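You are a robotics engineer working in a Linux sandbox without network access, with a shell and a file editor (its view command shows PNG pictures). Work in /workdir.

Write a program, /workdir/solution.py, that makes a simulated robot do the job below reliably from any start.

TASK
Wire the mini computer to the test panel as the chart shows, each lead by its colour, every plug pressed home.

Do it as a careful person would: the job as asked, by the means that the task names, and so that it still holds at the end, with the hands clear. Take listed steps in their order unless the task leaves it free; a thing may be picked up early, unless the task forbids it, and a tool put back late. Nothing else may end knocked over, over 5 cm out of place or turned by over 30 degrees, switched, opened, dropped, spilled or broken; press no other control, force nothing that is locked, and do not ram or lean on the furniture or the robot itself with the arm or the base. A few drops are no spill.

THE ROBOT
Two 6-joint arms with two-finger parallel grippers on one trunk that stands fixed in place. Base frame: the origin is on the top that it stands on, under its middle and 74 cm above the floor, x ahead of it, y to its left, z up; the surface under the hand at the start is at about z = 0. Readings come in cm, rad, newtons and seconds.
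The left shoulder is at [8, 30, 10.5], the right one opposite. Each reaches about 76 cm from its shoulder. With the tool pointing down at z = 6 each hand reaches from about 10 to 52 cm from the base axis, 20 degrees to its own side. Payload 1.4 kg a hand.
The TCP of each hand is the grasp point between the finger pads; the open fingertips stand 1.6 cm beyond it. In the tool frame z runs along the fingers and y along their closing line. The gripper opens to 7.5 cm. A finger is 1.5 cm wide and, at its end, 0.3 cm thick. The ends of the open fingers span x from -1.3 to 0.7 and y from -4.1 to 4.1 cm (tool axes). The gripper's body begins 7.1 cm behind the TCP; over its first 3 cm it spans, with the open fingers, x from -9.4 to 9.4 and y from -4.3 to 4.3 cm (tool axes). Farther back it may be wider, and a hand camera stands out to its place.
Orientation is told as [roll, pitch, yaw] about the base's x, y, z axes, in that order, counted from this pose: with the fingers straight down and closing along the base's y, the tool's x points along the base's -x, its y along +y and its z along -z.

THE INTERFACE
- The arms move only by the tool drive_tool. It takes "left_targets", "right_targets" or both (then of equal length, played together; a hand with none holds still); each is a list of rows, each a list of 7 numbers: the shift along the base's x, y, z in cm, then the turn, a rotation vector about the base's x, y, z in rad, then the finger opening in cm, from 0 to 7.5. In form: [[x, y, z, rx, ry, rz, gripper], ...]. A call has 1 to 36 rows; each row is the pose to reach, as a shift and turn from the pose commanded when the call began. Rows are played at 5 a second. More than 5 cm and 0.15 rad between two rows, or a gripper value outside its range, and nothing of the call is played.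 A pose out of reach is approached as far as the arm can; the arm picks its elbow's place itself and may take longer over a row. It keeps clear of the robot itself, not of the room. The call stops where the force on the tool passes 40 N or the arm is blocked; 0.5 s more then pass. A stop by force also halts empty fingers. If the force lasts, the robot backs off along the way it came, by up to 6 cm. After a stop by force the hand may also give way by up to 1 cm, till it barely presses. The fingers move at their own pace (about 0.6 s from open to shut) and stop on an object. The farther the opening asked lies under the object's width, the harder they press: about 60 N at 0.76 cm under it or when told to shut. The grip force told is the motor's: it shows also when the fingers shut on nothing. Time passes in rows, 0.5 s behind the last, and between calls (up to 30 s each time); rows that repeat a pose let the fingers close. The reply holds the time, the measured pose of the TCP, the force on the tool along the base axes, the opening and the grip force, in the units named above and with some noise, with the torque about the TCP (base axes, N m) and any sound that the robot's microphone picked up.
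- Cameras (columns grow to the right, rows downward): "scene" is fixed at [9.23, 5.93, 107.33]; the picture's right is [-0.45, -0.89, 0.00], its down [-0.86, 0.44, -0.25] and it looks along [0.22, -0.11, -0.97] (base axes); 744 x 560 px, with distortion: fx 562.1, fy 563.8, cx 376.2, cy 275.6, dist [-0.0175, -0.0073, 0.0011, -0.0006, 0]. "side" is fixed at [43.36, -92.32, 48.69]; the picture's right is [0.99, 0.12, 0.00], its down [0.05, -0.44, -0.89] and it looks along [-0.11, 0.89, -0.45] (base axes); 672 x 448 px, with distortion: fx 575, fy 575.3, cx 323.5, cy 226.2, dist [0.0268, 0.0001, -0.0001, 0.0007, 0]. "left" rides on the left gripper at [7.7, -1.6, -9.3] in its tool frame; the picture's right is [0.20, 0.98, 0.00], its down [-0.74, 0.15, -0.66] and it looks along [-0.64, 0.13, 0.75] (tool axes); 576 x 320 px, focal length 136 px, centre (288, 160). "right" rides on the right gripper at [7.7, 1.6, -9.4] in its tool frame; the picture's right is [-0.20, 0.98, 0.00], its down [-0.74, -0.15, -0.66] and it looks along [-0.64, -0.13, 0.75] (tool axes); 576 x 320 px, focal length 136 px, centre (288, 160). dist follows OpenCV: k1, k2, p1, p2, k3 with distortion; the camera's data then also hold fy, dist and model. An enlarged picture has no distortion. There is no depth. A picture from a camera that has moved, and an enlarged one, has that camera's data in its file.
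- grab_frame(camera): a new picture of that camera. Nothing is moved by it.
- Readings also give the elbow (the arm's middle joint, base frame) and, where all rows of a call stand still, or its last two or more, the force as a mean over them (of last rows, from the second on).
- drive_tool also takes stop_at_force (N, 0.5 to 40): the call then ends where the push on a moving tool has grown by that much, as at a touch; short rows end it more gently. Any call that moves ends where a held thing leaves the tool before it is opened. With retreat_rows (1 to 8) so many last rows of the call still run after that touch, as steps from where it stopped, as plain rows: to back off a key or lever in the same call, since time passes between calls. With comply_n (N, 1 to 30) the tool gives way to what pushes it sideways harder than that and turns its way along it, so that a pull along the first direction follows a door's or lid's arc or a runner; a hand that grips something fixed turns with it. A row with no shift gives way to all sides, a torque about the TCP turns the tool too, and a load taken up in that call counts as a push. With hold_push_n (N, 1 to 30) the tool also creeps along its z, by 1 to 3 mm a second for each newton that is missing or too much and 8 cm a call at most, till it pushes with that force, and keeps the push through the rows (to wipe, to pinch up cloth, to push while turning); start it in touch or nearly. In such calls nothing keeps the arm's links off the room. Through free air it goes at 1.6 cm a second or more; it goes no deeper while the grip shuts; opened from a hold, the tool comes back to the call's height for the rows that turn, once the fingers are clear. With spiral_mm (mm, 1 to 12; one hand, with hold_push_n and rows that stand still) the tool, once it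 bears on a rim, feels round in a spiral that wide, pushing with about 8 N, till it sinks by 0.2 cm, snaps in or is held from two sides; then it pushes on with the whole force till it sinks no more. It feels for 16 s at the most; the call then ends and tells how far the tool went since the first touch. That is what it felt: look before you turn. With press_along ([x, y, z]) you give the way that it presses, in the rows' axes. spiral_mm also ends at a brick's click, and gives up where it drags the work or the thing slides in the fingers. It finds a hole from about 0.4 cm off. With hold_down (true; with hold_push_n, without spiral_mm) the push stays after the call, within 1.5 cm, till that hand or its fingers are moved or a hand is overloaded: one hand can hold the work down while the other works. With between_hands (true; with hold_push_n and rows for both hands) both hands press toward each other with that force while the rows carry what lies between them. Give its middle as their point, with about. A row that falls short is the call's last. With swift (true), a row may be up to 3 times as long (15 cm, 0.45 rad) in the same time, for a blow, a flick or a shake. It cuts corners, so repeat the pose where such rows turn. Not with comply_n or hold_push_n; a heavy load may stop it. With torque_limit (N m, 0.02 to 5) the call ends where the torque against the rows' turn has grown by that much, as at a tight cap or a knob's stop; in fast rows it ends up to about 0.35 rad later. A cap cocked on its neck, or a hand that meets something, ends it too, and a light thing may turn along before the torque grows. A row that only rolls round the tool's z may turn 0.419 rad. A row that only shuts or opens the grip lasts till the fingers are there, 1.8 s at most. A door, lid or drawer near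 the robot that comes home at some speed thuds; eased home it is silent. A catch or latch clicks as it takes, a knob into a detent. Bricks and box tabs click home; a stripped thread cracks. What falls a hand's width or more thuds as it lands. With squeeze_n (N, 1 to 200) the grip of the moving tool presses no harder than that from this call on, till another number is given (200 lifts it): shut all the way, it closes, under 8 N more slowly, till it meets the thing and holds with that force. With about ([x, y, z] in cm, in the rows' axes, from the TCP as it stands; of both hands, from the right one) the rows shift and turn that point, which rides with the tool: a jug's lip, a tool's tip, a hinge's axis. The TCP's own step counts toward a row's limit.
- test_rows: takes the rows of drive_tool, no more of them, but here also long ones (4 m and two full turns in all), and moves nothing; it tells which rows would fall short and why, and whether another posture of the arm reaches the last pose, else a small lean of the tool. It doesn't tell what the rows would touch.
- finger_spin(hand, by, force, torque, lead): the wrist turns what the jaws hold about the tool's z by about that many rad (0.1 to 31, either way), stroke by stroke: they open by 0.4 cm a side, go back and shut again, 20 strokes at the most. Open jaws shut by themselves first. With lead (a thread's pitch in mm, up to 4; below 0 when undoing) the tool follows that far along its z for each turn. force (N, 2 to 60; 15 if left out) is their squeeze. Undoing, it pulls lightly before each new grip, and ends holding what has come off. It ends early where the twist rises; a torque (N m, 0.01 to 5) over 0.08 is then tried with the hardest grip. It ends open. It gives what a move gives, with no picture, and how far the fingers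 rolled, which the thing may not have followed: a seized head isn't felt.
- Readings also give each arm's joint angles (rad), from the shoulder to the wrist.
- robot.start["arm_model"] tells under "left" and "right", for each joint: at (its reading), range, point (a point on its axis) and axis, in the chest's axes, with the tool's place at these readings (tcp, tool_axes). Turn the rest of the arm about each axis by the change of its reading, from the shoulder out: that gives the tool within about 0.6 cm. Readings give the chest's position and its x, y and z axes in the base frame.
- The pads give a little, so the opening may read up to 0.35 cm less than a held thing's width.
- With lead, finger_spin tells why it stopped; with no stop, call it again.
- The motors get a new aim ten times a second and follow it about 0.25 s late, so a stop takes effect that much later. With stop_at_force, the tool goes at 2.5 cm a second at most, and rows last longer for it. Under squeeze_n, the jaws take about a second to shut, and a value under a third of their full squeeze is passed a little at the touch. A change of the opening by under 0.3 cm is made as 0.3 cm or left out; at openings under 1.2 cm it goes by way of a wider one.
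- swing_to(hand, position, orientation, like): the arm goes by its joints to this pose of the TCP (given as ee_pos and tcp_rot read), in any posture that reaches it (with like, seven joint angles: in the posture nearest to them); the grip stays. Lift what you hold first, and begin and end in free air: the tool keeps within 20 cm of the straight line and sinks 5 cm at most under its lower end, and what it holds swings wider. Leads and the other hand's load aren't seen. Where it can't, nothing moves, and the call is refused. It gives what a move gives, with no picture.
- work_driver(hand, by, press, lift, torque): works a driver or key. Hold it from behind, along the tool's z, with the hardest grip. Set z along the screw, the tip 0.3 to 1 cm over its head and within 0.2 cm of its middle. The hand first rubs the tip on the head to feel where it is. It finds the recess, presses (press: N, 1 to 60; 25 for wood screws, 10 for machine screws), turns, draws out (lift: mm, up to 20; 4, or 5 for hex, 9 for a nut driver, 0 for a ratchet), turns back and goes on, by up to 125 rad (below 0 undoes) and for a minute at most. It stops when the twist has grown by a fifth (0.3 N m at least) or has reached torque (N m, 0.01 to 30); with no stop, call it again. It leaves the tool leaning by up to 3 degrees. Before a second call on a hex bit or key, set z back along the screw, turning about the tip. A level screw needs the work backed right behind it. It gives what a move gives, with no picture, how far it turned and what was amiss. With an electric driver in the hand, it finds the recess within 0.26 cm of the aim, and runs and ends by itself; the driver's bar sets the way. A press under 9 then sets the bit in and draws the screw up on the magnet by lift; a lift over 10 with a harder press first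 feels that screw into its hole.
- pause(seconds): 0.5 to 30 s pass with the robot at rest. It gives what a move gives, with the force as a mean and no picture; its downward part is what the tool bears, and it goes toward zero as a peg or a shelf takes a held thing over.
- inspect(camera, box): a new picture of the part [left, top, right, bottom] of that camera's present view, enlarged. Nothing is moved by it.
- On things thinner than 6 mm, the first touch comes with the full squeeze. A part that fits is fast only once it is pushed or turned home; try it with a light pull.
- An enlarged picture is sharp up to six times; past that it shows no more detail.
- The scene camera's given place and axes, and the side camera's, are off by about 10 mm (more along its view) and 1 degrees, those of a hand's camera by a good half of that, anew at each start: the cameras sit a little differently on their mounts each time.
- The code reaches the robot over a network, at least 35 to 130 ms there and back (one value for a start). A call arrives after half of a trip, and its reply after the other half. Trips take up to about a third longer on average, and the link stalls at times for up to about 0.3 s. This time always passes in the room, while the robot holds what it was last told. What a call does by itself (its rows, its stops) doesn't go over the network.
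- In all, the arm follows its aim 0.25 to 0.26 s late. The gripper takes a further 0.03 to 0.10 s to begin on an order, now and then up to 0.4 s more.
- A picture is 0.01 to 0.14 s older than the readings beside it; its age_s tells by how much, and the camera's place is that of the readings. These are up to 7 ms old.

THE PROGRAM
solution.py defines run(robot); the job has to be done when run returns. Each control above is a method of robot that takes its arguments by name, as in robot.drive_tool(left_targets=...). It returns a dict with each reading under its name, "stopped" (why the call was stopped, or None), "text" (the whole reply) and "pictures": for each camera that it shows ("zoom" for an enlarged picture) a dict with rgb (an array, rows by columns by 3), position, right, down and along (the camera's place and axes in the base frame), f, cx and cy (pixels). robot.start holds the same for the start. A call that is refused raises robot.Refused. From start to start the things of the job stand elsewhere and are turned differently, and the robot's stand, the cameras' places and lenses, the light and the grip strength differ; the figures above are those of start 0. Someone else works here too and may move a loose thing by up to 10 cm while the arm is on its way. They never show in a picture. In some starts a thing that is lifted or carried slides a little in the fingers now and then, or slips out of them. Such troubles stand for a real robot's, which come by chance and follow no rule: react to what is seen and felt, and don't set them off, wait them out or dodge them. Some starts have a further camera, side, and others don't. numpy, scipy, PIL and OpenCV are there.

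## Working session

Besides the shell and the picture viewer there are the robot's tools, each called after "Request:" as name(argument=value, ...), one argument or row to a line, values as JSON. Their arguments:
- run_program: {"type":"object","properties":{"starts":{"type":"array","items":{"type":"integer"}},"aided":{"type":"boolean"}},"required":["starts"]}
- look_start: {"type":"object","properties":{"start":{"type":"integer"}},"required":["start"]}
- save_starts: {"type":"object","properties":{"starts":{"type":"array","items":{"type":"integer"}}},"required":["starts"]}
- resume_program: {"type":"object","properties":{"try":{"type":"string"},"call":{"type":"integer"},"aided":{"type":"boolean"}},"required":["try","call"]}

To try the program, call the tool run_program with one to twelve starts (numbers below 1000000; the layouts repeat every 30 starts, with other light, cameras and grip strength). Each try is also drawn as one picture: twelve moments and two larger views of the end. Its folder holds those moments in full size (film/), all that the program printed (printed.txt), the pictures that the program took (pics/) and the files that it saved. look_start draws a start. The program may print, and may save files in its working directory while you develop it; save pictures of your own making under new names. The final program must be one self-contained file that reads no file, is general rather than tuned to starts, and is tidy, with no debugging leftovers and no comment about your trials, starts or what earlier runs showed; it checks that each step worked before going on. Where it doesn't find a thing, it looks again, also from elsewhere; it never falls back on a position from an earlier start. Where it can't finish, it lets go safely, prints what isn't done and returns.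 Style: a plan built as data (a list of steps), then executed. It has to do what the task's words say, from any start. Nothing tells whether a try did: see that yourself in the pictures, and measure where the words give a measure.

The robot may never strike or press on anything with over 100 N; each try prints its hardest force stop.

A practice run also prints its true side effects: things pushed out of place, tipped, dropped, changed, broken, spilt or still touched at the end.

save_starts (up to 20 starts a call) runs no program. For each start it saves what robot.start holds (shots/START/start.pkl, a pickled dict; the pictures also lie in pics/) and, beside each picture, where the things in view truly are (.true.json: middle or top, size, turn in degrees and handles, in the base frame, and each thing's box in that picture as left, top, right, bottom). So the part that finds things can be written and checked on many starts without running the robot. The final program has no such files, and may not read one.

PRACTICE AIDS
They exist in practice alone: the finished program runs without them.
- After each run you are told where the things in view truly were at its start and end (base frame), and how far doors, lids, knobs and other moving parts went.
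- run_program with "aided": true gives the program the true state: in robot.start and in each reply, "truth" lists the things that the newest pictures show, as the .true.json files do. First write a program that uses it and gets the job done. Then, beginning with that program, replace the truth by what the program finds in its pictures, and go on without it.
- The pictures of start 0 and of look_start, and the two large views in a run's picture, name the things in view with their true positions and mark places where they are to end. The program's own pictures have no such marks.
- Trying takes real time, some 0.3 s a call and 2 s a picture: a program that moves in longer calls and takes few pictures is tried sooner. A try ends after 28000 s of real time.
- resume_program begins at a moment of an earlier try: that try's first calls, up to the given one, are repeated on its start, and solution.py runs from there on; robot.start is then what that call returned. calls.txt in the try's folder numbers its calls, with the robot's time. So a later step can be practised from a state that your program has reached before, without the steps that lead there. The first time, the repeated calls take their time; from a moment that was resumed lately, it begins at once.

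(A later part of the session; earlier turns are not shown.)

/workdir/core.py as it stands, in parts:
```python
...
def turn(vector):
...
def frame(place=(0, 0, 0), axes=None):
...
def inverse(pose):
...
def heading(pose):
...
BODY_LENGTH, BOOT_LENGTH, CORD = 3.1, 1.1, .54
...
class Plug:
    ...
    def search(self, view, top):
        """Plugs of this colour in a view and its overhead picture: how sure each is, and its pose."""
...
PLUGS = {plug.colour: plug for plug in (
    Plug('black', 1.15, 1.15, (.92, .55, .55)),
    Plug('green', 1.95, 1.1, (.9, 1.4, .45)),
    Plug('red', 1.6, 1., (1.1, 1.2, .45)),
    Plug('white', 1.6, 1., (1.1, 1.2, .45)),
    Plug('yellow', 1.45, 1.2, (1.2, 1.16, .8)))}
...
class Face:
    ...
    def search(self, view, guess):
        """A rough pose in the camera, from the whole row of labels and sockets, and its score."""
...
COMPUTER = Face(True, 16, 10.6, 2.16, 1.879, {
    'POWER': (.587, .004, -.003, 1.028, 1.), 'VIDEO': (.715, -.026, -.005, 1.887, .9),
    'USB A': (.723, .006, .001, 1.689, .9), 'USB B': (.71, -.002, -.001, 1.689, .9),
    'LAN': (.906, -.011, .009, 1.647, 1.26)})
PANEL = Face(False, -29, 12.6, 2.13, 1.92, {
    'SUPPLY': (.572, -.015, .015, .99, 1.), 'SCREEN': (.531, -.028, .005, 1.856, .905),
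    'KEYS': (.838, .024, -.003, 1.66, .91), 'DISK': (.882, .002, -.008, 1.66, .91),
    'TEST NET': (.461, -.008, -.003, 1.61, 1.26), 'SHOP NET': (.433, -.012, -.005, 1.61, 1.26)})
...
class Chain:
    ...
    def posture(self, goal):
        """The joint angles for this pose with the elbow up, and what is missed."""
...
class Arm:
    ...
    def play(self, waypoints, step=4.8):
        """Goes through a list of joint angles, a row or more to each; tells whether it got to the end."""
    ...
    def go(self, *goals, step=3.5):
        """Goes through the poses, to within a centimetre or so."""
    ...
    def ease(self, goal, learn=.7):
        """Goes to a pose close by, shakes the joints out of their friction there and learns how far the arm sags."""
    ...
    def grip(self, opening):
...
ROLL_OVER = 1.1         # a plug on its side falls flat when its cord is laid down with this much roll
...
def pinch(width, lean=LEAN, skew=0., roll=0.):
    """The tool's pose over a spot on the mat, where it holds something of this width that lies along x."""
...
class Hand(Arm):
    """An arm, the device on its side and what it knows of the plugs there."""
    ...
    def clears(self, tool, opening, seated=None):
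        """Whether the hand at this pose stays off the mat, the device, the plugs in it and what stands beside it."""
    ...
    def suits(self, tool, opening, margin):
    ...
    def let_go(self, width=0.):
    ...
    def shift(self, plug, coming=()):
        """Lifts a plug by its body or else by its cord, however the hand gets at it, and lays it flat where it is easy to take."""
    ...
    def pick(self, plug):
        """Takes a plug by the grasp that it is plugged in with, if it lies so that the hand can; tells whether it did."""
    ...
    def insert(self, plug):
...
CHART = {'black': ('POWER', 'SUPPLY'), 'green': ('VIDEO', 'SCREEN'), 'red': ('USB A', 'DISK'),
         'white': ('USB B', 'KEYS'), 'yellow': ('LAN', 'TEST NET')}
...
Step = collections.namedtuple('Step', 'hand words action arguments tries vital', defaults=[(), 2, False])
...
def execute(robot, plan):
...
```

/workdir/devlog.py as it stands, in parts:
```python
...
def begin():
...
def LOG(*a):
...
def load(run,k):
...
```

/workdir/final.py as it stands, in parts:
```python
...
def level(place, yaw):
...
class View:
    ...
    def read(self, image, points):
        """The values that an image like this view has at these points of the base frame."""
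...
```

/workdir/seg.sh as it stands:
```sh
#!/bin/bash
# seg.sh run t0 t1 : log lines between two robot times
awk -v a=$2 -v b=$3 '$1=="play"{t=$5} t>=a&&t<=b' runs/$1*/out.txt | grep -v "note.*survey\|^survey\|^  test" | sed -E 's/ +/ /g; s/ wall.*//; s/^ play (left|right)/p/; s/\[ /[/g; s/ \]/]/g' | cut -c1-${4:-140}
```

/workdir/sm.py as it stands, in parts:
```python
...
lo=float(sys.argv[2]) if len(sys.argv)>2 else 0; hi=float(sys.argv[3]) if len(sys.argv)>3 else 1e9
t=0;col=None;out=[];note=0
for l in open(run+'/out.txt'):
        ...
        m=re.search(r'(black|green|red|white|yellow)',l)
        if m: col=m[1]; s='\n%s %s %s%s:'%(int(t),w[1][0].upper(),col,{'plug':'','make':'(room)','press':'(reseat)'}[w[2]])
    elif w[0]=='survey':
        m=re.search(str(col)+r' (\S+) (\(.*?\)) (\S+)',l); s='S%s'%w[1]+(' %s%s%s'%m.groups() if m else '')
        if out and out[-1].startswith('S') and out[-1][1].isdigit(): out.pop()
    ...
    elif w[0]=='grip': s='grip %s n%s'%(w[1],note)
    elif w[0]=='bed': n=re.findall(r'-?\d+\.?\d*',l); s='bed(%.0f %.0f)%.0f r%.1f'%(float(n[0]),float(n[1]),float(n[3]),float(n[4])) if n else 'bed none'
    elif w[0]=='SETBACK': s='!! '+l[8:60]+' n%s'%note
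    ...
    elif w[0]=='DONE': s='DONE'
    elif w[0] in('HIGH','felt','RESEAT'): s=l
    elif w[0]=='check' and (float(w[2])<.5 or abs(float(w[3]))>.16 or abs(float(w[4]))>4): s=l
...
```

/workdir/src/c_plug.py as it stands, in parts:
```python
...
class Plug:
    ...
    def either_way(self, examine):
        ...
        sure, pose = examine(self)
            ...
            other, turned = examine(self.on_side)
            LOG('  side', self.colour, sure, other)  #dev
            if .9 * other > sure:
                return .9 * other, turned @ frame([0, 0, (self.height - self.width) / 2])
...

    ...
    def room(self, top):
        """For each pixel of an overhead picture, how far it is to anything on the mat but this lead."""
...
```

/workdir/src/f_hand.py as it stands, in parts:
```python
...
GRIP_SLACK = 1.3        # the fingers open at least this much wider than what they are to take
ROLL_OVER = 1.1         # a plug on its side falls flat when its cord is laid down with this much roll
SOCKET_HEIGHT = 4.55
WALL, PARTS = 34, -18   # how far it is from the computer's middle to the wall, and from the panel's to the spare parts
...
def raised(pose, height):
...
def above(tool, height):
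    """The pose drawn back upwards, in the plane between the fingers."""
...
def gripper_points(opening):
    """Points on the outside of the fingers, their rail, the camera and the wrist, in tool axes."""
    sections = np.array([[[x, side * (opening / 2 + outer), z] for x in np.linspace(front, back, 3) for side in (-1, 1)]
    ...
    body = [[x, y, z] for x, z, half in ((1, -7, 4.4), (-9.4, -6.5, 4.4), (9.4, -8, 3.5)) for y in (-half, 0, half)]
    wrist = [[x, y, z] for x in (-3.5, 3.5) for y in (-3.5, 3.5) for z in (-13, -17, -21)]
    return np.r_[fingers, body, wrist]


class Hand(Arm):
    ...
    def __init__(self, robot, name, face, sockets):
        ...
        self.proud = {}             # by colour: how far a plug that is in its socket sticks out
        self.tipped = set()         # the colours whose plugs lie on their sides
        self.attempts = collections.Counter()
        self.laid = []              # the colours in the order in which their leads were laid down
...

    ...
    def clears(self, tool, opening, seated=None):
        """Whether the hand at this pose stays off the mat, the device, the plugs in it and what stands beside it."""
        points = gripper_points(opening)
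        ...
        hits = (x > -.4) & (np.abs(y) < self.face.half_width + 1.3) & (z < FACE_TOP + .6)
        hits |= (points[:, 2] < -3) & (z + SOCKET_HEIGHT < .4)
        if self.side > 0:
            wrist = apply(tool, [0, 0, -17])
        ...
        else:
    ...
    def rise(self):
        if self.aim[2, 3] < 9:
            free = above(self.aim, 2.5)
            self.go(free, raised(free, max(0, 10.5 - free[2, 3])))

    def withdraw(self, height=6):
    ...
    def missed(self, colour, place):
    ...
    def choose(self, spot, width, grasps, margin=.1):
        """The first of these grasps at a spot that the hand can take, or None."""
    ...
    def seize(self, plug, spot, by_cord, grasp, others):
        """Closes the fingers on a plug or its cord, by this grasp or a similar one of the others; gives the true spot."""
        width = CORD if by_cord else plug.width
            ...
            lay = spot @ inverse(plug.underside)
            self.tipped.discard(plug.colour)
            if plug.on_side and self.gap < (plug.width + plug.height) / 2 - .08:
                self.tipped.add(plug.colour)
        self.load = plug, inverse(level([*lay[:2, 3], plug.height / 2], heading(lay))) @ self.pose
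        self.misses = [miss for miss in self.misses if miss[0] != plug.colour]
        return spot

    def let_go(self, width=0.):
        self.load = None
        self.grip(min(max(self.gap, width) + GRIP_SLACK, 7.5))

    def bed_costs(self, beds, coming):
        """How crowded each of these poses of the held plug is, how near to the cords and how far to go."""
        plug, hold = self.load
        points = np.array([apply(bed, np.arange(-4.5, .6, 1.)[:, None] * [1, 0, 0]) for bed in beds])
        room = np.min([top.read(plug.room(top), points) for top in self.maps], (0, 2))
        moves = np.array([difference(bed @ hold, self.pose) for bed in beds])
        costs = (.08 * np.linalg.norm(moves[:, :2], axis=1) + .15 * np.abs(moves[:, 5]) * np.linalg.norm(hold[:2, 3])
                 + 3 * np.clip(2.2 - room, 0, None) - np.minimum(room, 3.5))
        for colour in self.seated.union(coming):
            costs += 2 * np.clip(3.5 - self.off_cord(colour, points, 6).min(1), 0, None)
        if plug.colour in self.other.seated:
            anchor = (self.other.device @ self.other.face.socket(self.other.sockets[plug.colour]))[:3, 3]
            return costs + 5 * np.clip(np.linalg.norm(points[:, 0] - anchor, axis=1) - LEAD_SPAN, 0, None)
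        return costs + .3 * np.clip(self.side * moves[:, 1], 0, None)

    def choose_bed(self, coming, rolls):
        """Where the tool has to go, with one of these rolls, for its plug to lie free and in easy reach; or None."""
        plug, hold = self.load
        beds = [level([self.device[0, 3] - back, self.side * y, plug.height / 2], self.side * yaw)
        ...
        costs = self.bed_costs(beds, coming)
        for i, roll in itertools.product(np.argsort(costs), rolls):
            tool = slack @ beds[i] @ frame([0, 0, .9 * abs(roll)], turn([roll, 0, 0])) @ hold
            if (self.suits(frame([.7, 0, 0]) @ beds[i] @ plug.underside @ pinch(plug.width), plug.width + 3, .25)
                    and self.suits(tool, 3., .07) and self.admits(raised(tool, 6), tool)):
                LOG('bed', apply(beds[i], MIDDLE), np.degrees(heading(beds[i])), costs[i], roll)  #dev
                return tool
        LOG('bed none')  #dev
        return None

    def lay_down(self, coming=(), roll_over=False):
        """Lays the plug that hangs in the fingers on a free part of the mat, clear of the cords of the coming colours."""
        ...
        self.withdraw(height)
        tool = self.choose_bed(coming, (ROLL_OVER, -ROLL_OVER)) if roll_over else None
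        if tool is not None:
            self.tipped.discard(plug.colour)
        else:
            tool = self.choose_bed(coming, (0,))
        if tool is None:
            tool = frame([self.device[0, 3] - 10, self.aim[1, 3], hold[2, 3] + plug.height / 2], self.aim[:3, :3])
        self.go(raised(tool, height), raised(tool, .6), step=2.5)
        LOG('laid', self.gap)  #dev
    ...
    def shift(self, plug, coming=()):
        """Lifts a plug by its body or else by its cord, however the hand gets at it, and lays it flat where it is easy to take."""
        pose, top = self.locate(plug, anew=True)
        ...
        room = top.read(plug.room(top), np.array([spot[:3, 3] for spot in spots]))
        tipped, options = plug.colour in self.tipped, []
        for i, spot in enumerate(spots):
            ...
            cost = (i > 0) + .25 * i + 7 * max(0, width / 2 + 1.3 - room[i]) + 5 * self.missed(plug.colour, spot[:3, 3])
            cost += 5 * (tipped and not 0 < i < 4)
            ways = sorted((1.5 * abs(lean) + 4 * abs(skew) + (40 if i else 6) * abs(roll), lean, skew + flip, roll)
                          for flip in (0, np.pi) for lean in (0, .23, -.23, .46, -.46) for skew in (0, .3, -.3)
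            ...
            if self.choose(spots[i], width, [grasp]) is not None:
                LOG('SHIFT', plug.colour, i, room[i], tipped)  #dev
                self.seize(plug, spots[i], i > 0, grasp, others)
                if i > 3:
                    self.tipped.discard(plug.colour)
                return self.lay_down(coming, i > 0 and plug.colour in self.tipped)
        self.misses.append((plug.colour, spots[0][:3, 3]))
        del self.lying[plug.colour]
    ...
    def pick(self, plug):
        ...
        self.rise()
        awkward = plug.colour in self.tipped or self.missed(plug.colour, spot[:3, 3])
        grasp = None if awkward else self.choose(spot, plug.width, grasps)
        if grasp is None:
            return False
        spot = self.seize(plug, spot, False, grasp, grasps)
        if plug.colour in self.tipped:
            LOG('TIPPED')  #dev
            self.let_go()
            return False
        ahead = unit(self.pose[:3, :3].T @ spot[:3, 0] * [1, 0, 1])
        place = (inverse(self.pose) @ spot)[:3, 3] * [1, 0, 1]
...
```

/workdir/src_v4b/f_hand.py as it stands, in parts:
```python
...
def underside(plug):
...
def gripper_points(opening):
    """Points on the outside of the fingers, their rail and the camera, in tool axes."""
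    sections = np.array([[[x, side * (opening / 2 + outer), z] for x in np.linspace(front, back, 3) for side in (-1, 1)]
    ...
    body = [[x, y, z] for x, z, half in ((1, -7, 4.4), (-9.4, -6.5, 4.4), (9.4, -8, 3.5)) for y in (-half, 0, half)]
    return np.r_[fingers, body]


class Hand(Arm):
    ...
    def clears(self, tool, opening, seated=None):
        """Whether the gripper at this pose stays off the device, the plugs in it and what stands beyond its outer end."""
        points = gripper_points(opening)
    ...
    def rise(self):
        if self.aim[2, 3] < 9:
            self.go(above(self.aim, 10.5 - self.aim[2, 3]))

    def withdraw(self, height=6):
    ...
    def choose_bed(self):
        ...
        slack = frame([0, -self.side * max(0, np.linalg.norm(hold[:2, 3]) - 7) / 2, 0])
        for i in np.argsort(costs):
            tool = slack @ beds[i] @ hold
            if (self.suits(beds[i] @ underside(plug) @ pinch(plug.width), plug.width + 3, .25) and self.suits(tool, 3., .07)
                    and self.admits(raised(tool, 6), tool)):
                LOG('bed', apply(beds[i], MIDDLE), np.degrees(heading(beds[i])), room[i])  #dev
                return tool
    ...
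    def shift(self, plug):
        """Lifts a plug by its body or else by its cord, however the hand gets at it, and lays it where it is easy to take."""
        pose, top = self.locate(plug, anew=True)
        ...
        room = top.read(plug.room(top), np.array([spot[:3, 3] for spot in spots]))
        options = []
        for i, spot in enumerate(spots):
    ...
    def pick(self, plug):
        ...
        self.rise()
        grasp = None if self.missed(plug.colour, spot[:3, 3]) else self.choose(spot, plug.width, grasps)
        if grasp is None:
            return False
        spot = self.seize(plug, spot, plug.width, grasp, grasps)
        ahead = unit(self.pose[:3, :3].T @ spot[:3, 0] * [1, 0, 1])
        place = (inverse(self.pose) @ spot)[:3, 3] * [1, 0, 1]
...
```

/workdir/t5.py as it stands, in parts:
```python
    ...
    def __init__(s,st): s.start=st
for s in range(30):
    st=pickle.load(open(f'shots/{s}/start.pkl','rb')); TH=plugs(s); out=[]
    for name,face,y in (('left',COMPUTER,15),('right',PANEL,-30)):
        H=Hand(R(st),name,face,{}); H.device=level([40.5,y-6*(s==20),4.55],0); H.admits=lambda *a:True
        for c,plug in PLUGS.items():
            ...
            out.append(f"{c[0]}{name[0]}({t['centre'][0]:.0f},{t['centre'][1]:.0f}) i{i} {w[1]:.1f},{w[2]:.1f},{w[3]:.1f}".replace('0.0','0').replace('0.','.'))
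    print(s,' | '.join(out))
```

```bash
cd /workdir; python3 - <<'E'
s=open('t5.py').read()
s=s.replace("H.device=level([40.5,y-6*(s==20),4.55],0)","H.device=level([*dev(s,y),4.55],0)").replace("for s in range(30):","""import glob,json
def dev(s,y):
    for f in glob.glob(f'shots/{s}/pics/*.true.json'):
        for t in json.load(open(f))['things']:
            if t['name']=='new mainboard': return t['centre'][0]+1.2,t['centre'][1]+76.9+y-15.5
    return 40.5,y
for s in range(30):""").replace("print(s,","print(s,np.round(dev(s,15.5)),")
open('t5.py','w').write(s)
E
time python3 t5.py
```

```text
0 [40. 16.] rl(14,25) i1 -.5,3.1,0 | rr(19,-40) i0 0,0,-.2 | wr(38,-33) i0 .5,0,.2
1 [40. 16.] rl(17,28) i2 -.5,3.1,0 | rr(12,-37) i14 -.5,3.1,0 | wr(37,-41) i0 0,3.1,-.2
2 [40. 16.] bl(21,34) i0 0,0,.2 | rl(16,23) i0 -.5,3.1,0 | rr(17,-42) i0 -.2,0,0
3 [40. 16.] rl(15,31) i7 -.5,3.1,0 | gr(36,-30) i0 0,0,.2 | rr(18,-34) i0 -.5,0,-.2
4 [36. 20.] gl(34,37) i0 0,0,0 | rl(13,26) i2 -.5,3.1,0 | yl(17,32) i0 -.5,0,.3 | br(12,-32) i9 -.5,3.1,0 | rr(14,-39) i16 -.5,3.1,0 | yr(19,-32) i0 .2,3.1,.2
5 [40. 16.] rl(11,16) i0 -.2,3.1,0 | yl(21,17) i0 0,3.1,0 | gr(37,-42) i0 0,3.1,-.2 | rr(14,-48) i0 0,0,0
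6 [40. 16.] bl(20,32) i0 0,0,.2 | yl(14,19) i0 -.2,3.1,0 | gr(37,-30) i0 .2,3.1,-.2 | rr(19,-25) i0 -.5,3.1,0 | yr(15,-46) i0 0,0,0
7 [40. 16.] rl(19,31) i0 -.5,0,.2 | wl(39,21) i0 .5,0,-.3 | rr(14,-34) i10 -.5,3.1,0 | yr(21,-32) i0 -.5,0,0
8 [36. 20.] rl(17,43) i0 0,0,.2 | yl(19,25) i0 -.5,3.1,0 | br(21,-26) i0 -.2,3.1,0 | gr(31,-31) i0 -.5,3.1,0 | rr(13,-22) i1 -.2,3.1,0
9 [40. 16.] rl(11,22) i2 -.2,3.1,0 | yl(22,21) i0 0,0,0 | rr(18,-43) i0 0,0,0 | wr(39,-31) i14 0,3.1,0
10 [36. 20.] rl(18,37) i0 -.5,0,0 | wl(32,33) i0 -.2,0,0 | yl(12,24) i1 -.5,3.1,0 | br(19,-27) i0 -.2,3.1,.2 | rr(12,-27) i4 -.5,3.1,0 | wr(32,-32) i0 0,0,.2 | yr(17,-40) i0 0,2.8,.2
11 [40. 16.] bl(15,18) i0 -.2,3.1,0 | rl(12,19) i0 -.5,3.1,0 | wl(38,20) i0 0,0,-.3 | br(15,-46) i0 0,0,0 | rr(11,-46) i0 -.2,0,0 | wr(38,-45) i0 0,3.1,-.3
12 [40. 16.] rl(12,20) i0 -.5,3.1,0 | gr(36,-30) i0 -.5,0,0 | rr(16,-45) i0 0,0,0
13 [40. 16.] rl(20,32) i0 0,0,.2 | wl(38,25) i20 0,3.1,0 | gr(36,-30) i0 0,0,.2 | rr(17,-33) i0 .5,3.1,.3 | wr(38,-40) i0 0,3.1,-.3
14 [40. 16.] rl(12,18) i0 -.5,3.1,0 | wl(38,22) i0 0,0,-.3 | rr(12,-46) i0 0,0,0
15 [40. 16.] rl(13,21) i0 -.5,3.1,0 | wl(37,21) i0 -.2,0,-.2 | br(18,-34) i0 -.5,0,-.2 | gr(38,-34) i0 0,3.1,-.3 | rr(17,-44) i0 0,0,0
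16 [40. 16.] bl(13,20) i0 -.5,3.1,0 | rl(20,33) i0 -.5,0,0 | wl(37,18) i0 0,0,-.2 | gr(38,-32) i0 0,3.1,-.3 | rr(13,-28) i6 -.5,3.1,0
17 [40. 16.] wl(37,20) i0 0,0,-.2 | yl(15,25) i0 -.5,3.1,-.2 | br(39,-26) i0 0,3.1,-.3 | rr(16,-26) i1 -.5,3.1,0
18 [41. 20.] rl(13,30) i8 -.5,3.1,0 | gr(39,-25) i13 0,3.1,0 | rr(16,-34) i11 -.5,3.1,0
19 [40. 16.] rl(14,27) i4 -.5,3.1,0 | yl(21,28) i0 -.5,3.1,0 | rr(14,-38) i0 -.5,.3,-.2
20 [40. 16.] bl(14,23) i1 -.2,3.1,0 | rl(11,14) i0 0,3.1,0 | wl(39,14) i10 0,3.1,0 | wr(38,-51) i0 .5,.3,.2 | yr(36,-34) i0 -.2,0,0
21 [40. 16.] br(13,-38) i0 -.5,0,-.3 | rr(18,-33) i0 -.2,0,-.3
22 [41. 20.] rl(14,37) i0 -.5,0,.3 | rr(15,-28) i4 -.5,3.1,0
23 [40. 16.] gl(39,33) i0 0,0,0 | rl(19,36) i0 -.2,0,.2 | wl(39,19) i15 0,3.1,0 | rr(18,-28) i0 -.5,3.1,.2
24 [40. 16.] rl(17,21) i0 -.2,3.1,0 | br(16,-32) i6 -.5,3.1,0
25 [40. 16.] rl(14,21) i0 -.5,3.1,0 | wl(38,23) i0 -.5,3.1,.2 | br(38,-29) i0 0,0,.3 | rr(11,-44) i0 -.5,0,0
26 [40. 16.] rl(18,38) i0 0,0,.3 | yl(16,20) i0 -.2,3.1,0 | rr(12,-24) i2 -.5,3.1,0 | yr(14,-44) i0 -.2,0,0
27 [40. 16.] rl(17,23) i0 -.5,3.1,0 | rr(18,-42) i0 0,2.8,0
28 [40. 16.] bl(21,31) i0 0,0,.2 | rl(16,22) i0 -.5,3.1,0 | wl(38,19) i0 -.2,3.1,.2 | yl(23,19) i0 0,3.1,0 | gr(37,-34) i0 0,0,.3 | rr(16,-43) i0 -.2,0,0
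29 [40. 16.] gl(42,30) i0 0,0,0 | rl(13,26) i3 -.5,3.1,0 | wl(37,23) i0 0,3.1,.2 | br(38,-26) i0 0,0,.3 | gr(38,-35) i18 0,3.1,0 | rr(12,-39) i0 -.5,0,-.3
real	0m4.240s
user	0m4.328s
sys	0m0.112s
```

```bash
cd /workdir; cp solution.py stub.py; cat > solution.py <<'E'
import sys; sys.path.insert(0,'/workdir')
from core import *
import core
def flip(hand, plug, sign):
    orig = Hand.choose_bed
    hand.choose_bed = lambda coming, rolls: orig(hand, coming, (sign*ROLL_OVER,) if len(rolls) > 1 else rolls)
    hand.tipped.add(plug.colour)
    hand.shift(plug)
def probe(hand, plug):
    hand.tipped.discard(plug.colour)
    if hand.pick(plug):
        LOG('FLAT after one roll'); hand.let_go()
def run(robot):
    begin()
    hands = [Hand(robot, name, face, {colour: sockets[end] for colour, sockets in CHART.items()})
             for end, (name, face) in enumerate([('left', COMPUTER), ('right', PANEL)])]
    hands[0].other, hands[1].other = hands[::-1]
    h = hands[0]
    plan = [Step(h, 'measure', Hand.calibrate), Step(h, 'find', Hand.find_device)]
    for c, sign in (('yellow', 1), ('green', -1), ('white', 1)):
        p = PLUGS[c]
        plan += [Step(h, f'make {c}', flip, [p, sign], tries=1), Step(h, f'make {c}', probe, [p], tries=1), Step(h, f'make {c}', flip, [p, sign], tries=1), Step(h, f'plug {c}', connect, [p], tries=1)]
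    execute(robot, plan)
E
python3 - <<'E'
s=open('/workdir/sm.py').read()
s=s.replace("s='bed(%.0f %.0f)%.0f r%.1f'%(float(n[0]),float(n[1]),float(n[3]),float(n[4])) if n else 'bed none'","s='bed(%.0f %.0f)%.0f c%.1f%s'%(float(n[0]),float(n[1]),float(n[3]),float(n[4]),' ROLL'+n[5] if len(n)>5 and float(n[5]) else '') if n else 'bed none'")
s=s.replace("('HIGH','felt','RESEAT')","('HIGH','felt','RESEAT','TIPPED','FLAT')")
s=s.replace("    elif w[0]=='survey':\n        m=re.search(str(col)+r' (\\S+) (\\(.*?\\)) (\\S+)',l); s=","    elif w[0]=='survey':\n        last=l; m=re.search(str(col)+r' (\\S+) (\\(.*?\\)) (\\S+)',l); s=")
s=s.replace("'press':'(reseat)'}[w[2]])","'press':'(reseat)'}[w[2]])+(lambda m:' %s%s%s'%m.groups() if m else '')(re.search(col+r' (\\S+) (\\(.*?\\)) (\\S+)',last))").replace("t=0;col=None","last='';t=0;col=None")
open('/workdir/sm.py','w').write(s)
E
```

```text
(no output)
```

Request:
run_program(
  starts=[21],
)

```text
start 21: the program ran to its end; ended at 454 s after 282 calls; force stops 1, the hardest at 40 N; side effects: none; picture: runs/025_start21/film.png
truly, at the start (base frame, cm): black test lead middle [18.4, -5.8, 0.3]; black lead plug middle [26.4, 25.4, 0.6], turned -12.0 degrees; black lead plug middle [13.0, -37.5, 0.6], turned 172.0 degrees; green test lead middle [33.9, -2.0, 0.3]; green lead plug middle [31.9, 29.8, 0.6], turned -1.0 degrees; green lead plug middle [33.4, -33.9, 0.6], turned -180.0 degrees; red test lead middle [20.4, -1.3, 0.4]; red lead plug middle [22.6, 30.7, 0.5], turned -4.0 degrees; red lead plug middle [17.8, -33.2, 0.5], turned 174.0 degrees; white test lead middle [31.1, -12.6, 0.3]; white lead plug middle [35.4, 19.2, 0.5], turned -8.0 degrees; white lead plug middle [28.0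, -44.8, 0.5], turned 174.0 degrees; yellow test lead middle [20.6, -9.5, 0.4]; yellow lead plug middle [21.3, 22.6, 0.6], turned -1.0 degrees; yellow lead plug middle [19.7, -41.7, 0.6], turned 177.0 degrees; spacer middle [20.8, -52.3, 1.7], turned -90.0 degrees
truly, at the end (base frame, cm): black test lead middle [19.2, -5.9, 0.3]; black lead plug middle [26.5, 25.5, 0.6], turned -12.0 degrees; black lead plug middle [13.0, -37.6, 0.6], turned 175.0 degrees; green test lead middle [31.4, -2.0, 0.9]; green lead plug middle [38.9, 19.0, 4.6], turned -91.0 degrees; green lead plug middle [33.6, -32.6, 0.6], turned 174.0 degrees; red test lead middle [21.8, -8.5, 0.4]; red lead plug middle [24.0, 21.0, 0.5], turned -31.0 degrees; red lead plug middle [17.0, -37.5, 0.5], turned 147.0 degrees; white test lead middle [28.6, -15.1, 0.3]; white lead plug middle [32.7, 13.1, 0.7], turned -48.0 degrees; white lead plug middle [27.7, -46.0, 0.5], turned 160.0 degrees; yellow test lead middle [23.3, -12.3, 1.1]; yellow lead plug middle [39.0, 7.0, 4.5], turned -89.0 degrees; yellow lead plug middle [19.6, -42.5, 0.6], turned 167.0 degrees; spacer middle [20.8, -52.3, 1.7], turned -90.0 degrees
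The left hand was to plug white, but: the plug does not come within reach
```

```bash
cd /workdir; python3 sm.py 025 | cut -c1-900; grep "side\|^grasp\|corner\|^held" runs/025*/out.txt | tr '\n' ';' | tr -s ' ' | cut -c1-2500
```

```text
10 L yellow(room): | S2 0.84(20.9 22.8)89 | SHIFT i2 r2.2 n3 | grip -0.29 n5 | bed none | bed(26 11)49 c-1.4 
40 L yellow(room): 0.84(20.9 22.8)89 | S2 0.70(26.2 9.6)6 | STOP row 5 (left hand): the force on the tool passed its limit a | grip -0.1 n9 | FLAT after one roll 
62 L yellow(room): 0.70(26.2 9.6)6 | S2 0.70(26.3 9.6)8 | SHIFT i0 r2.6 n12 | grip -0.1 n14 | bed(26 11)49 c-1.4 
88 L yellow: 0.70(26.3 9.6)8 | S2 0.72(25.0 11.6)21 | grip -0.13 n18 | DONE 
134 L green(room): 0.77(31.6 30.4)89 | S2 0.81(31.6 30.2)89 | SHIFT i1 r4.4 n24 | grip -0.37 n26 | bed(33 27)34 c-2.3 ROLL-1.1 
168 L green(room): 0.81(31.6 30.2)89 | S1 0.80(31.7 29.2)45 | grip -0.05 n29 | FLAT after one roll 
188 L green(room): 0.80(31.7 29.2)45 | S2 0.81(32.0 29.2)45 | SHIFT i1 r1.8 n32 | grip -0.42 n34 | bed(33 25)20 c-2.8 ROLL-1.1 
222 L green: 0.81(32.0 29.2)45 | S1 0.81(31.8 28.1)29 | grip -0.05 n37 | DONE 
264 L white(room): 0.82(34.6 19.8)75 | S2 0.71(34.7 19.9)75 | SHIFT i1 r2.6 n43 | grip -0.37 n45 | bed none | bed(32 13)49 c-2.5 
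294 L white(room): 0.71(34.7 19.9)75 | S1 0.74(31.8 12.8)45 | grip -0.1 n48 | FLAT after one roll 
315 L white(room): 0.74(31.8 12.8)45 | S2 0.75(31.2 12.7)45 | SHIFT i1 r2.7 n51 | grip -0.34 n53 | bed none | bed(32 13)49 c-3.4 
340 L white: 0.75(31.2 12.7)45 | S2 0.78(31.2 13.4)51 | SHIFT i1 r3.1 n57 | grip -0.34 n59 | bed none | bed(32 13)49 c-3.4 | S2 0.75(31.5 13.4)51 | SHIFT i1 r3.4 n63 | grip -0.34 n65 | bed none | bed(32 13)49 c-3.4 | S2 0.74(31.1 13.7)51 | SHIFT i1 r3.1 n69 | grip -0.34 n71 | bed none | bed(32 13)49 c-3.4 | S2 0.78(31.4 14.0)51 | SHIFT i1 r3.5 n75 | grip -0.34 n77 | bed none | bed(32 13)49 c-3.3 | !! the plug does not come within reach n77
 side green 0.0 0.0; side green 0.0 0.0; side green 0.747 0.359; side red 0.686 0.269; side red 0.67 0.181; side white 0.0 0.0; side white 0.0 0.0; side white 0.0 0.0; side white 0.0 0.0; side green 0.395 0.638; side green 0.0 0.0; side red 0.0 0.0; side red 0.0 0.0; side red 0.0 0.0; side white 0.0 0.0; side white 0.0 0.0; side white 0.206 0.321; side white 0.0 0.0; side white 0.0 0.0; side white 0.181 0.306; side white 0.0 0.0; side white 0.0 0.0; side yellow 0.0 0.0; side yellow 0.0 0.0; side yellow 0.0 0.0;grasp [0. 0. 3.14] 2.327 2.3; side green 0.0 0.0; side green 0.0 0.0; side red 0.615 0.246; side white 0.0 0.0; side white 0.0 0.0; side white 0.0 0.0; side white 0.0 0.0; side yellow 0.601 0.598; side green 0.275 0.501; side red 0.0 0.0; side red 0.0 0.0; side red 0.0 0.0; side white 0.0 0.0; side white 0.0 0.0; side white 0.316 0.299; side white 0.0 0.0; side white 0.0 0.0; side white 0.0 0.0; side white 0.0 0.0; side yellow 0.0 0.0; side yellow 0.0 0.0;grasp [ 0. -0.46 0. ] 3.028 2.3; side green 0.0 0.0; side green 0.734 0.325; side green 0.0 0.0; side green 0.0 0.0; side red 0.408 0.0; side white 0.0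 0.0; side white 0.0 0.0; side white 0.0 0.0; side white 0.0 0.0; side yellow 0.45 0.43; side green 0.245 0.476; side red 0.0 0.0; side red 0.0 0.0; side red 0.0 0.0; side white 0.0 0.0; side white 0.0 0.0; side white 0.0 0.0; side white 0.0 0.0; side white 0.0 0.0; side white 0.0 0.0; side white 0.0 0.0; side white 0.0 0.0; side yellow 0.0 0.0; side yellow 0.0 0.0;grasp [0. 0. 0.] 2.852 2.3; side green 0.0 0.0; side green 0.748 0.216; side green 0.0 0.0; side green 0.0 0.0; side red 0.544 0.0; side white 0.0 0.0; side white 0.0 0.0; side white 0.0 0.0; side white 0.0 0.0; side yellow 0.0 0.0; side green 0.296 0.579; side red 0.0 0.0; side red 0.0 0.0; side white 0.0 0.0; side white 0.0 0.0; side white 0.0 0.0; side white 0.0 0.0; side white 0.0 0.0; side white 0.0 0.0; side white 0.0 0.0; side white 0.0 0.0; side yellow 0.0 0.0; side yellow 0.0 0.0;grasp [ 0. -0.46 0. ] 2.568 2.3;held 0.713 [ 0.01 -0.02 0.01 0.48 -0.29 0.53];corner 0.003 -0.766; side green 0.643 0.599; side green 0.641 0.616; side green 0.0 0.0; side green 0.0 0.0; side green 0.0 0.0; side green 0.0 0.0; side red 0.392 0.0; side white 0.0 0.0; side white 0.0 0.0; side green 0.685 0.543; side green 0.0 0.0; side red 0.0 0.0; side red 0.0 0.0; side red 0.0 0.0; side white 0.0 0.0; side white 0.0 0.0; side white 0.0 0.0; side white 0.0 0.0; side white 0.0 0.0; side white 0.0 0.0; side w
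```

View /workdir/runs/025_start21/film.png

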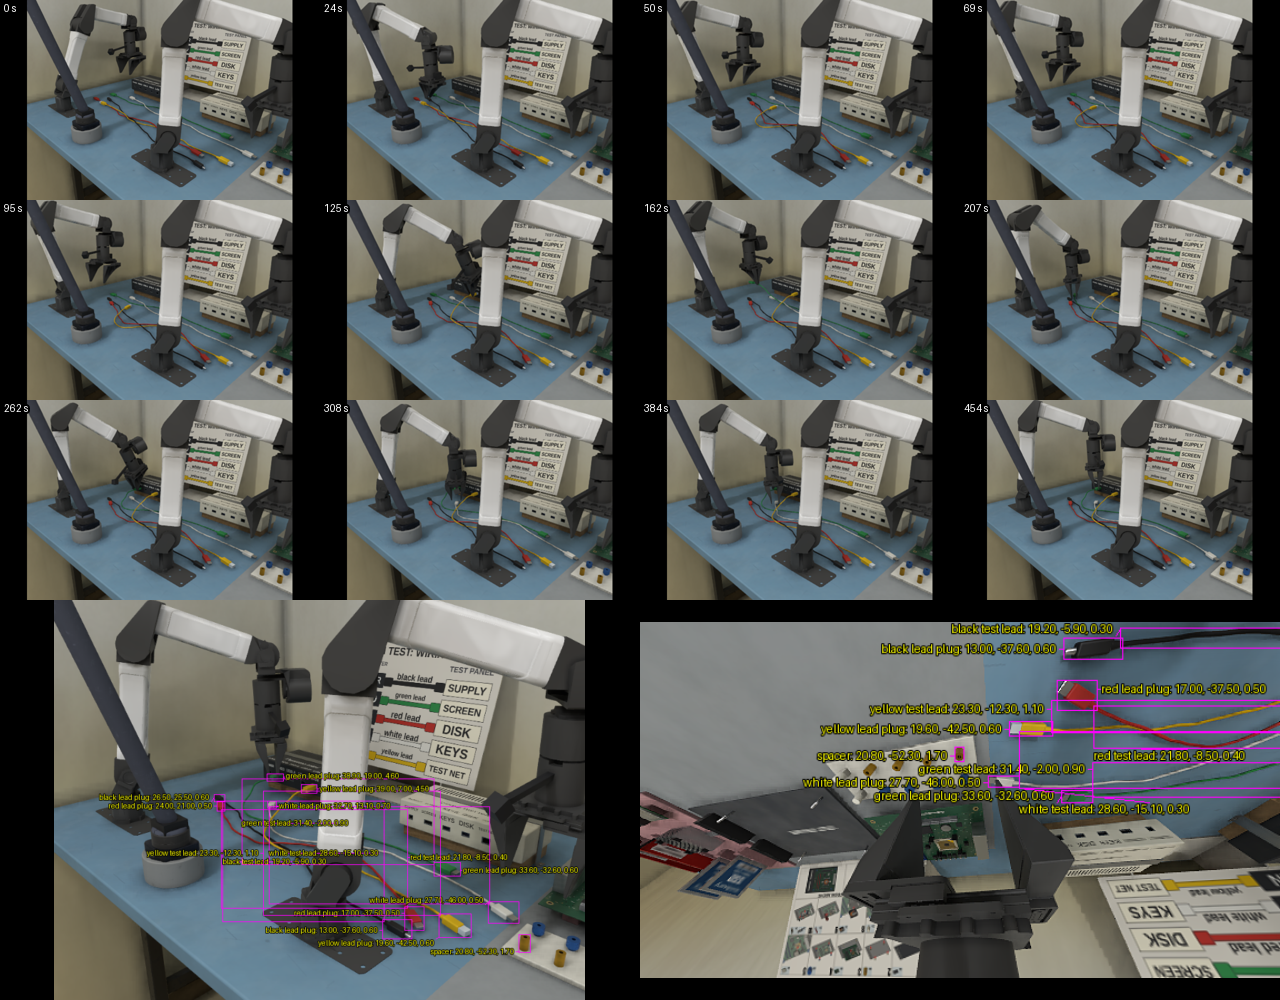

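```bash
cd /workdir; grep "STEP" runs/025*/out.txt | cut -c1-80; ./seg.sh 025 40 62 170 | grep -v side; grep -c "  test" runs/025*/out.txt; grep -n "bed none" -B2 -A3 runs/025*/out.txt | grep -o "t [0-9.]* at\|wall.*\|bed.*" | head -24 | tr '\n' ' '
```

```text
STEP left measure 0.0 wall 0/0
STEP left find 7.1 wall 12/1
STEP left make yellow 10.8 wall 20/3
STEP left make yellow 40.7 wall 106/9
STEP left make yellow 62.9 wall 142/12
STEP left plug yellow 88.6 wall 196/16
STEP left make green 134.1 wall 314/20
STEP left make green 168.4 wall 395/24
STEP left make green 188.0 wall 430/26
STEP left plug green 222.7 wall 510/31
STEP left make white 264.5 wall 599/33
STEP left make white 294.6 wall 672/38
STEP left make white 315.0 wall 706/40
STEP left plug white 340.4 wall 760/44
p 4 t 40.7 at [22.57 6.05 2.65] err [-0.07 -0.14 0.4 -0.78 -0.27 0.68] F [1.3, -0.7, 1.0] gap 1.55
STEP left make yellow 40.7
p 4 t 42.1 at [22.56 6.29 9.73] err [-0.09 0.11 -0.77 0.4 0.34 0.67] F [0.0, 0.6, -2.0] gap 1.55
p 20 t 46.7 at [32.76 25.82 12.84] err [-0.24 0.09 -0.16 0. 0.11 -1.08] F [-3.2, 0.2, -1.9] gap 7.5
p 5 t 49.8 at [20.39 25.06 11.83] err [0.39 0.33 -0.17 0.59 -0. -0.77] F [2.3, 0.0, 1.4] gap 7.5
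p 9 t 54.3 at [24.93 9.23 6.77] err [0.04 -0.2 0.57 -0.27 0.54 -0.56] F [0.8, -0.2, 1.3] gap 2.75
 note 8 plug yellow 1.00 keep 9
lying 0.888 [27.72 9.44 -0.19] [1.2 0.18 6.37]
grasp [0. -0.46 0.] 3.028 2.3
p 14 t 58.0 at [26.77 9.25 3.31] err [-0.02 -0.02 -0.15 0.18 0.2 -0.08] F [1.0, -1.4, -0.1] gap 3.75
 note 9 plug yellow 0.97 keep 10
lying 0.891 [27.52 9.25 -0.18] [2.27 0.68 6.33]
p 13 t 59.7 at [26.47 9.1 1.7] err [-0.14 0.01 0.3 1.6 0.67 -0.26] F [-0.8, 0.7, 3.4] gap 3.75
STOP stopped in row 5 (left hand): the force on the tool passed its limit at 40 N (the readings are from after the stop); the commanded pose is now the measured one
p 4 t 61.3 at [26.47 9.03 1.71] err [-0. -0.07 0.01 -0.15 -0.07 -0.07] F [-0.6, 0.0, -0.3] gap 1.35
grip -0.1 [0.03 -0.03 -0.21]
FLAT after one roll
0
t 34.2 at wall 69/7 bed none bed [25.66 10.84  0.6 ] 48.701 -1.4 0 t 39.1 at wall 98/9 t 288.7 at wall 643/36 bed none bed [31.66 12.84  0.5 ] 48.701 -2.469 0 t 293.0 at wall 666/38 t 335.5 at wall 745/42 bed none bed [31.66 12.84  0.5 ] 48.701 -3.366 0 t 338.8 at wall 756/44 t 363.1 at wall 795/47 bed none bed [31.66 12.84  0.5 ] 48.701 -3.385 0 t 366.4 at wall 807/49 
```

```bash
cd /workdir; cat > t20.py <<'E'
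import pickle,numpy as np,sys
from core import *
st=pickle.load(open('shots/0/start.pkl','rb'))
class R: start=st
plug=PLUGS['yellow']
for name,face,dy in (('left',COMPUTER,15),):
  H=Hand(R,name,face,{}); H.device=level([float(sys.argv[1]),dy,4.55],0)
  for ROLL in eval(sys.argv[2]):
    for flip in (0,np.pi):
      hold=frame([-6.2,0,-.6])@pinch(CORD,0,flip)
      print(name,'roll',ROLL,'flip',round(flip), ' columns: yaw -.6 -.3 0 .35 .6 .85 1.1 1.35 1.6; within: back 6.5..18.5')
      for y in np.arange(42,9,-4.):
        row=[]
        for yaw in (-.6,-.3,0,.35,.6,.85,1.1,1.35,1.6):
            s=''
            for back in np.arange(6.5,19,2):
                bed=level([H.device[0,3]-back,H.side*y,.6],H.side*yaw); tool=bed@frame([0,0,.9*abs(ROLL)],turn([ROLL,0,0]))@hold
                s+='c' if not H.clears(tool,3.) else '.' if not H.suits(tool,3.,.07) else '#' if H.suits(frame([.7,0,0])@bed@plug.underside@pinch(plug.width),4.5,.25) else 'o'
            row.append(s)
        print('%3d'%y,' '.join(row))
E
python3 t20.py 40.5 "(1.1,-1.1)"
```

```text
left roll 1.1 flip 0  columns: yaw -.6 -.3 0 .35 .6 .85 1.1 1.35 1.6; within: back 6.5..18.5
 42 ....... oo..... ooo.... .##oo.. cc....o cccc... ccccc.. ....... cc.....
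 38 ....... #o..... ##o.... ....oo. cc..... cccc... cccccc. ccccccc cc.....
 34 ....... ##..... ##oo... ....... cc..... cccc... cccccc. ccccccc ccccccc
 30 #...... ##o.... .....o. ....... cc..... cccc... cccccc. ccccccc ccccccc
 26 ##..... ##ooo.. ....... ....... cc..... cccc... cccccc. ccccccc ccccccc
 22 ##ooo.. ....... ....... ....... c...... cccc... cccccc. ccccccc ccccccc
 18 ###oo.. ....... ....... ....... c...... ccc.... cccccc. ccccccc ccccccc
 14 ....... ....... ....... ....... c...... cc..... ccccc.. ccccccc ccccccc
 10 ....... ....... ....... ....... c...... cc..... cc..... cccccc. ccccccc
left roll 1.1 flip 3  columns: yaw -.6 -.3 0 .35 .6 .85 1.1 1.35 1.6; within: back 6.5..18.5
 42 ....... ....... ....... ....... cc...oo ccccc.. ccccc.. ....... c......
 38 ....... ....... ....... ...ooo. cc..... ccccc.. cccccc. ccccccc cc.....
 34 ....... ....... ....... c...... cc..... ccccc.. cccccc. ccccccc ccccccc
 30 ....... ....... ..oooo. c...... cc..... ccccc.. cccccc. ccccccc ccccccc
 26 ....... ...oo.. ....... c...... cc..... ccccc.. cccccc. ccccccc ccccccc
 22 ....o.. ....... ....... c...... cc..... ccccc.. cccccc. ccccccc ccccccc
 18 ....oo. ....... ....... c...... cc..... ccc.... cccccc. ccccccc ccccccc
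 14 ....... ....... ....... c...... cc..... cc..... ccccc.. ccccccc ccccccc
 10 ....... ....... ....... ....... cc..... cc..... ccc.... cccccc. ccccccc
left roll -1.1 flip 0  columns: yaw -.6 -.3 0 .35 .6 .85 1.1 1.35 1.6; within: back 6.5..18.5
 42 ccccccc ccccccc ccccccc ccccccc ccccccc ccccccc ccccccc ..ccccc .......
 38 ccccccc ccccccc ccccccc ccccccc ccccccc ccccccc .cccccc ....... .......
 34 ccccccc ccccccc ccccccc ccccccc ccccccc #cccccc ....... ....... .......
 30 ccccccc ccccccc ccccccc ccccccc #..cccc ....... ....... ....... .......
 26 ccccccc ccccccc ccccccc ##....c ....... ....... ....... ....... .......
 22 c...... ...oo.. ##o.... #...... ....... ....... ....... ....... .......
 18 c.....o ###oo.. ###.... #...... ....... ....... ....... ....... .......
 14 c...ooo ####o.. ####... #...... #...... ....... ....... o...... .......
 10 c.####o ######. ####... ##..... #...... ....... o...... ....... .......
left roll -1.1 flip 3  columns: yaw -.6 -.3 0 .35 .6 .85 1.1 1.35 1.6; within: back 6.5..18.5
 42 ccccccc ccccccc ccccccc ccccccc ccccccc ccccccc ccccccc .cccccc .......
 38 ccccccc ccccccc ccccccc ccccccc ccccccc ccccccc ccccccc ....... .......
 34 ccccccc ccccccc ccccccc ccccccc ccccccc .cccccc ....... ....... .......
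 30 ccccccc ccccccc ccccccc ccccccc ..ccccc ....... ....... ....... .......
 26 ccccccc ccccccc ccccccc ......c ....... ....... ....... ....... o......
 22 c...... ...ooo. ....... ....... ....... ....... ....... o...... oooo...
 18 cc...oo c...... ....... ....... ....... ....... ....... oooo... ooooooo
 14 cc..... c...... ....... ....... ....... ....... ooo.... ooooooo ooooooo
 10 cc..... c...... ....... ....... ....... #...... ooooooo ooooooo ooooooo
```

```bash
cd /workdir; cat > ed.py <<'E'
def sub(path,*pairs):
    path='/workdir/src/'+path; s=open(path).read()
    for a,b in pairs:
        assert s.count(a)==1,(path,a,s.count(a))
        s=s.replace(a,b)
    open(path,'w').write(s)
def between(path,a,b,new):
    path='/workdir/src/'+path; s=open(path).read(); i=s.index(a); j=s.index(b,i); open(path,'w').write(s[:i]+new+s[j:])
E
python3 - <<'E'
from ed import *
F='f_hand.py'
sub(F,
('''ROLL_OVER = 1.1         # a plug on its side falls flat when its cord is laid down with this much roll
''',''),
('''        self.tipped = set()         # the colours whose plugs lie on their sides
''','''        self.rolls = {colour: itertools.cycle((self.side, -self.side)) for colour in sockets}
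'''),
('''        hits |= (points[:, 2] < -3) & (z + SOCKET_HEIGHT < .4)
''',''),
('stays off the mat, the device,','stays off the device,'),
(''', their rail, the camera and the wrist, in''',''', their rail and the camera, in'''),
('''    wrist = [[x, y, z] for x in (-3.5, 3.5) for y in (-3.5, 3.5) for z in (-13, -17, -21)]
    return np.r_[fingers, body, wrist]
''','''    return np.r_[fingers, body]
'''),
('''            free = above(self.aim, 2.5)
            self.go(free, raised(free, max(0, 10.5 - free[2, 3])))
''','''            self.go(above(self.aim, 10.5 - self.aim[2, 3]))
'''),
('''            self.tipped.discard(plug.colour)
            if plug.on_side and self.gap < (plug.width + plug.height) / 2 - .08:
                self.tipped.add(plug.colour)
        self.load = plug, inverse(level([*lay[:2, 3], plug.height / 2], heading(lay))) @ self.pose
        self.misses = [miss for miss in self.misses if miss[0] != plug.colour]
        return spot
''','''        self.misses = [miss for miss in self.misses if miss[0] != plug.colour]
        if not by_cord and plug.on_side and self.gap < (plug.width + plug.height) / 2 - .08:
            self.tip_over(spot, plug.width, next(self.rolls[plug.colour]))
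            return None
        self.load = plug, inverse(level([*lay[:2, 3], plug.height / 2], heading(lay))) @ self.pose
        return spot

    def tip_over(self, spot, height, way):
        """Lets go of a plug that lies on its side, bears on its top with the shut fingers and rolls it over."""
        LOG('TIPPED', way)  #dev
        ahead, across = level([0, 0, 0], heading(spot))[:3, :2].T
        tool = frame(.7 * ahead) @ self.pose
        if not self.clears(frame(2.4 * way * across) @ raised(tool, height), 0.):
            way = -way
        self.let_go()
        self.go(above(tool, height + 1.5))
        self.grip(0.)
        self.ease(raised(tool, height + .7))
        stroke = [frame(way * run * across) @ raised(tool, .55 * height) for run in (0, 0, 0, 2.4, 2.4)]
        self.play([self.chain.posture(pose)[0] + self.trim for pose in stroke], step=.5)
        self.rise()
'''),
('''by this grasp or a similar one of the others; gives the true spot."""''','''by this grasp or a similar one of the others.

        Gives the true spot, or None if the plug lay on its side and was rolled over instead.
        """'''),
('''    def choose_bed(self, coming, rolls):
        """Where the tool has to go, with one of these rolls, for its plug to lie free and in easy reach; or None."""
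''','''    def choose_bed(self, coming):
        """Where the tool has to go for its plug to lie free and in easy reach."""
'''),
('''        for i, roll in itertools.product(np.argsort(costs), rolls):
            tool = slack @ beds[i] @ frame([0, 0, .9 * abs(roll)], turn([roll, 0, 0])) @ hold
''','''        for i in np.argsort(costs):
            tool = slack @ beds[i] @ hold
'''),
('costs[i], roll)','costs[i])'),
('''        LOG('bed none')  #dev
        return None
''','''        LOG('bed none')  #dev
        return frame([self.device[0, 3] - 10, self.aim[1, 3], hold[2, 3] + plug.height / 2], self.aim[:3, :3])
'''),
('coming=(), roll_over=False','coming=()'),
('''        tool = self.choose_bed(coming, (ROLL_OVER, -ROLL_OVER)) if roll_over else None
        if tool is not None:
            self.tipped.discard(plug.colour)
        else:
            tool = self.choose_bed(coming, (0,))
        if tool is None:
            tool = frame([self.device[0, 3] - 10, self.aim[1, 3], hold[2, 3] + plug.height / 2], self.aim[:3, :3])
''','''        tool = self.choose_bed(coming)
'''),
('lays it flat where','lays it where'),
('tipped, options = plug.colour in self.tipped, []','options = []'),
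('''            cost += 5 * (tipped and not 0 < i < 4)
''',''),
(', room[i], tipped)',', room[i])'),
('''                self.seize(plug, spots[i], i > 0, grasp, others)
                if i > 3:
                    self.tipped.discard(plug.colour)
                return self.lay_down(coming, i > 0 and plug.colour in self.tipped)
''','''                if self.seize(plug, spots[i], i > 0, grasp, others) is not None:
                    self.lay_down(coming)
                return
'''),
('''        awkward = plug.colour in self.tipped or self.missed(plug.colour, spot[:3, 3])
        grasp = None if awkward else self.choose(spot, plug.width, grasps)
        if grasp is None:
            return False
        spot = self.seize(plug, spot, False, grasp, grasps)
        if plug.colour in self.tipped:
            LOG('TIPPED')  #dev
            self.let_go()
            return False
''','''        grasp = None if self.missed(plug.colour, spot[:3, 3]) else self.choose(spot, plug.width, grasps)
        spot = None if grasp is None else self.seize(plug, spot, False, grasp, grasps)
        if spot is None:
            return False
'''),
)
sub('c_plug.py',("            LOG('  side', self.colour, sure, other)  #dev\n",""))
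E
python3 build.py; cat > solution.py <<'E'
import sys; sys.path.insert(0,'/workdir')
from core import *
def flip(hand, plug, way):
    hand.rolls[plug.colour] = itertools.cycle([way])
    for _ in range(3):
        if hand.pick(plug): break
        hand.shift(plug)
    hand.tip_over(hand.pose @ hand.held, plug.height, way); hand.held = None
def run(robot):
    begin()
    hands = [Hand(robot, name, face, {colour: sockets[end] for colour, sockets in CHART.items()})
             for end, (name, face) in enumerate([('left', COMPUTER), ('right', PANEL)])]
    hands[0].other, hands[1].other = hands[::-1]
    h = hands[0]
    plan = [Step(h, 'measure', Hand.calibrate), Step(h, 'find', Hand.find_device)]
    for c, sign in (('yellow', 1), ('red', 1)):
        p = PLUGS[c]
        plan += [Step(h, f'make {c}', flip, [p, sign], tries=1), Step(h, f'plug {c}', connect, [p], tries=1)]
    execute(robot, plan)
E
```

```text
(no output)
```

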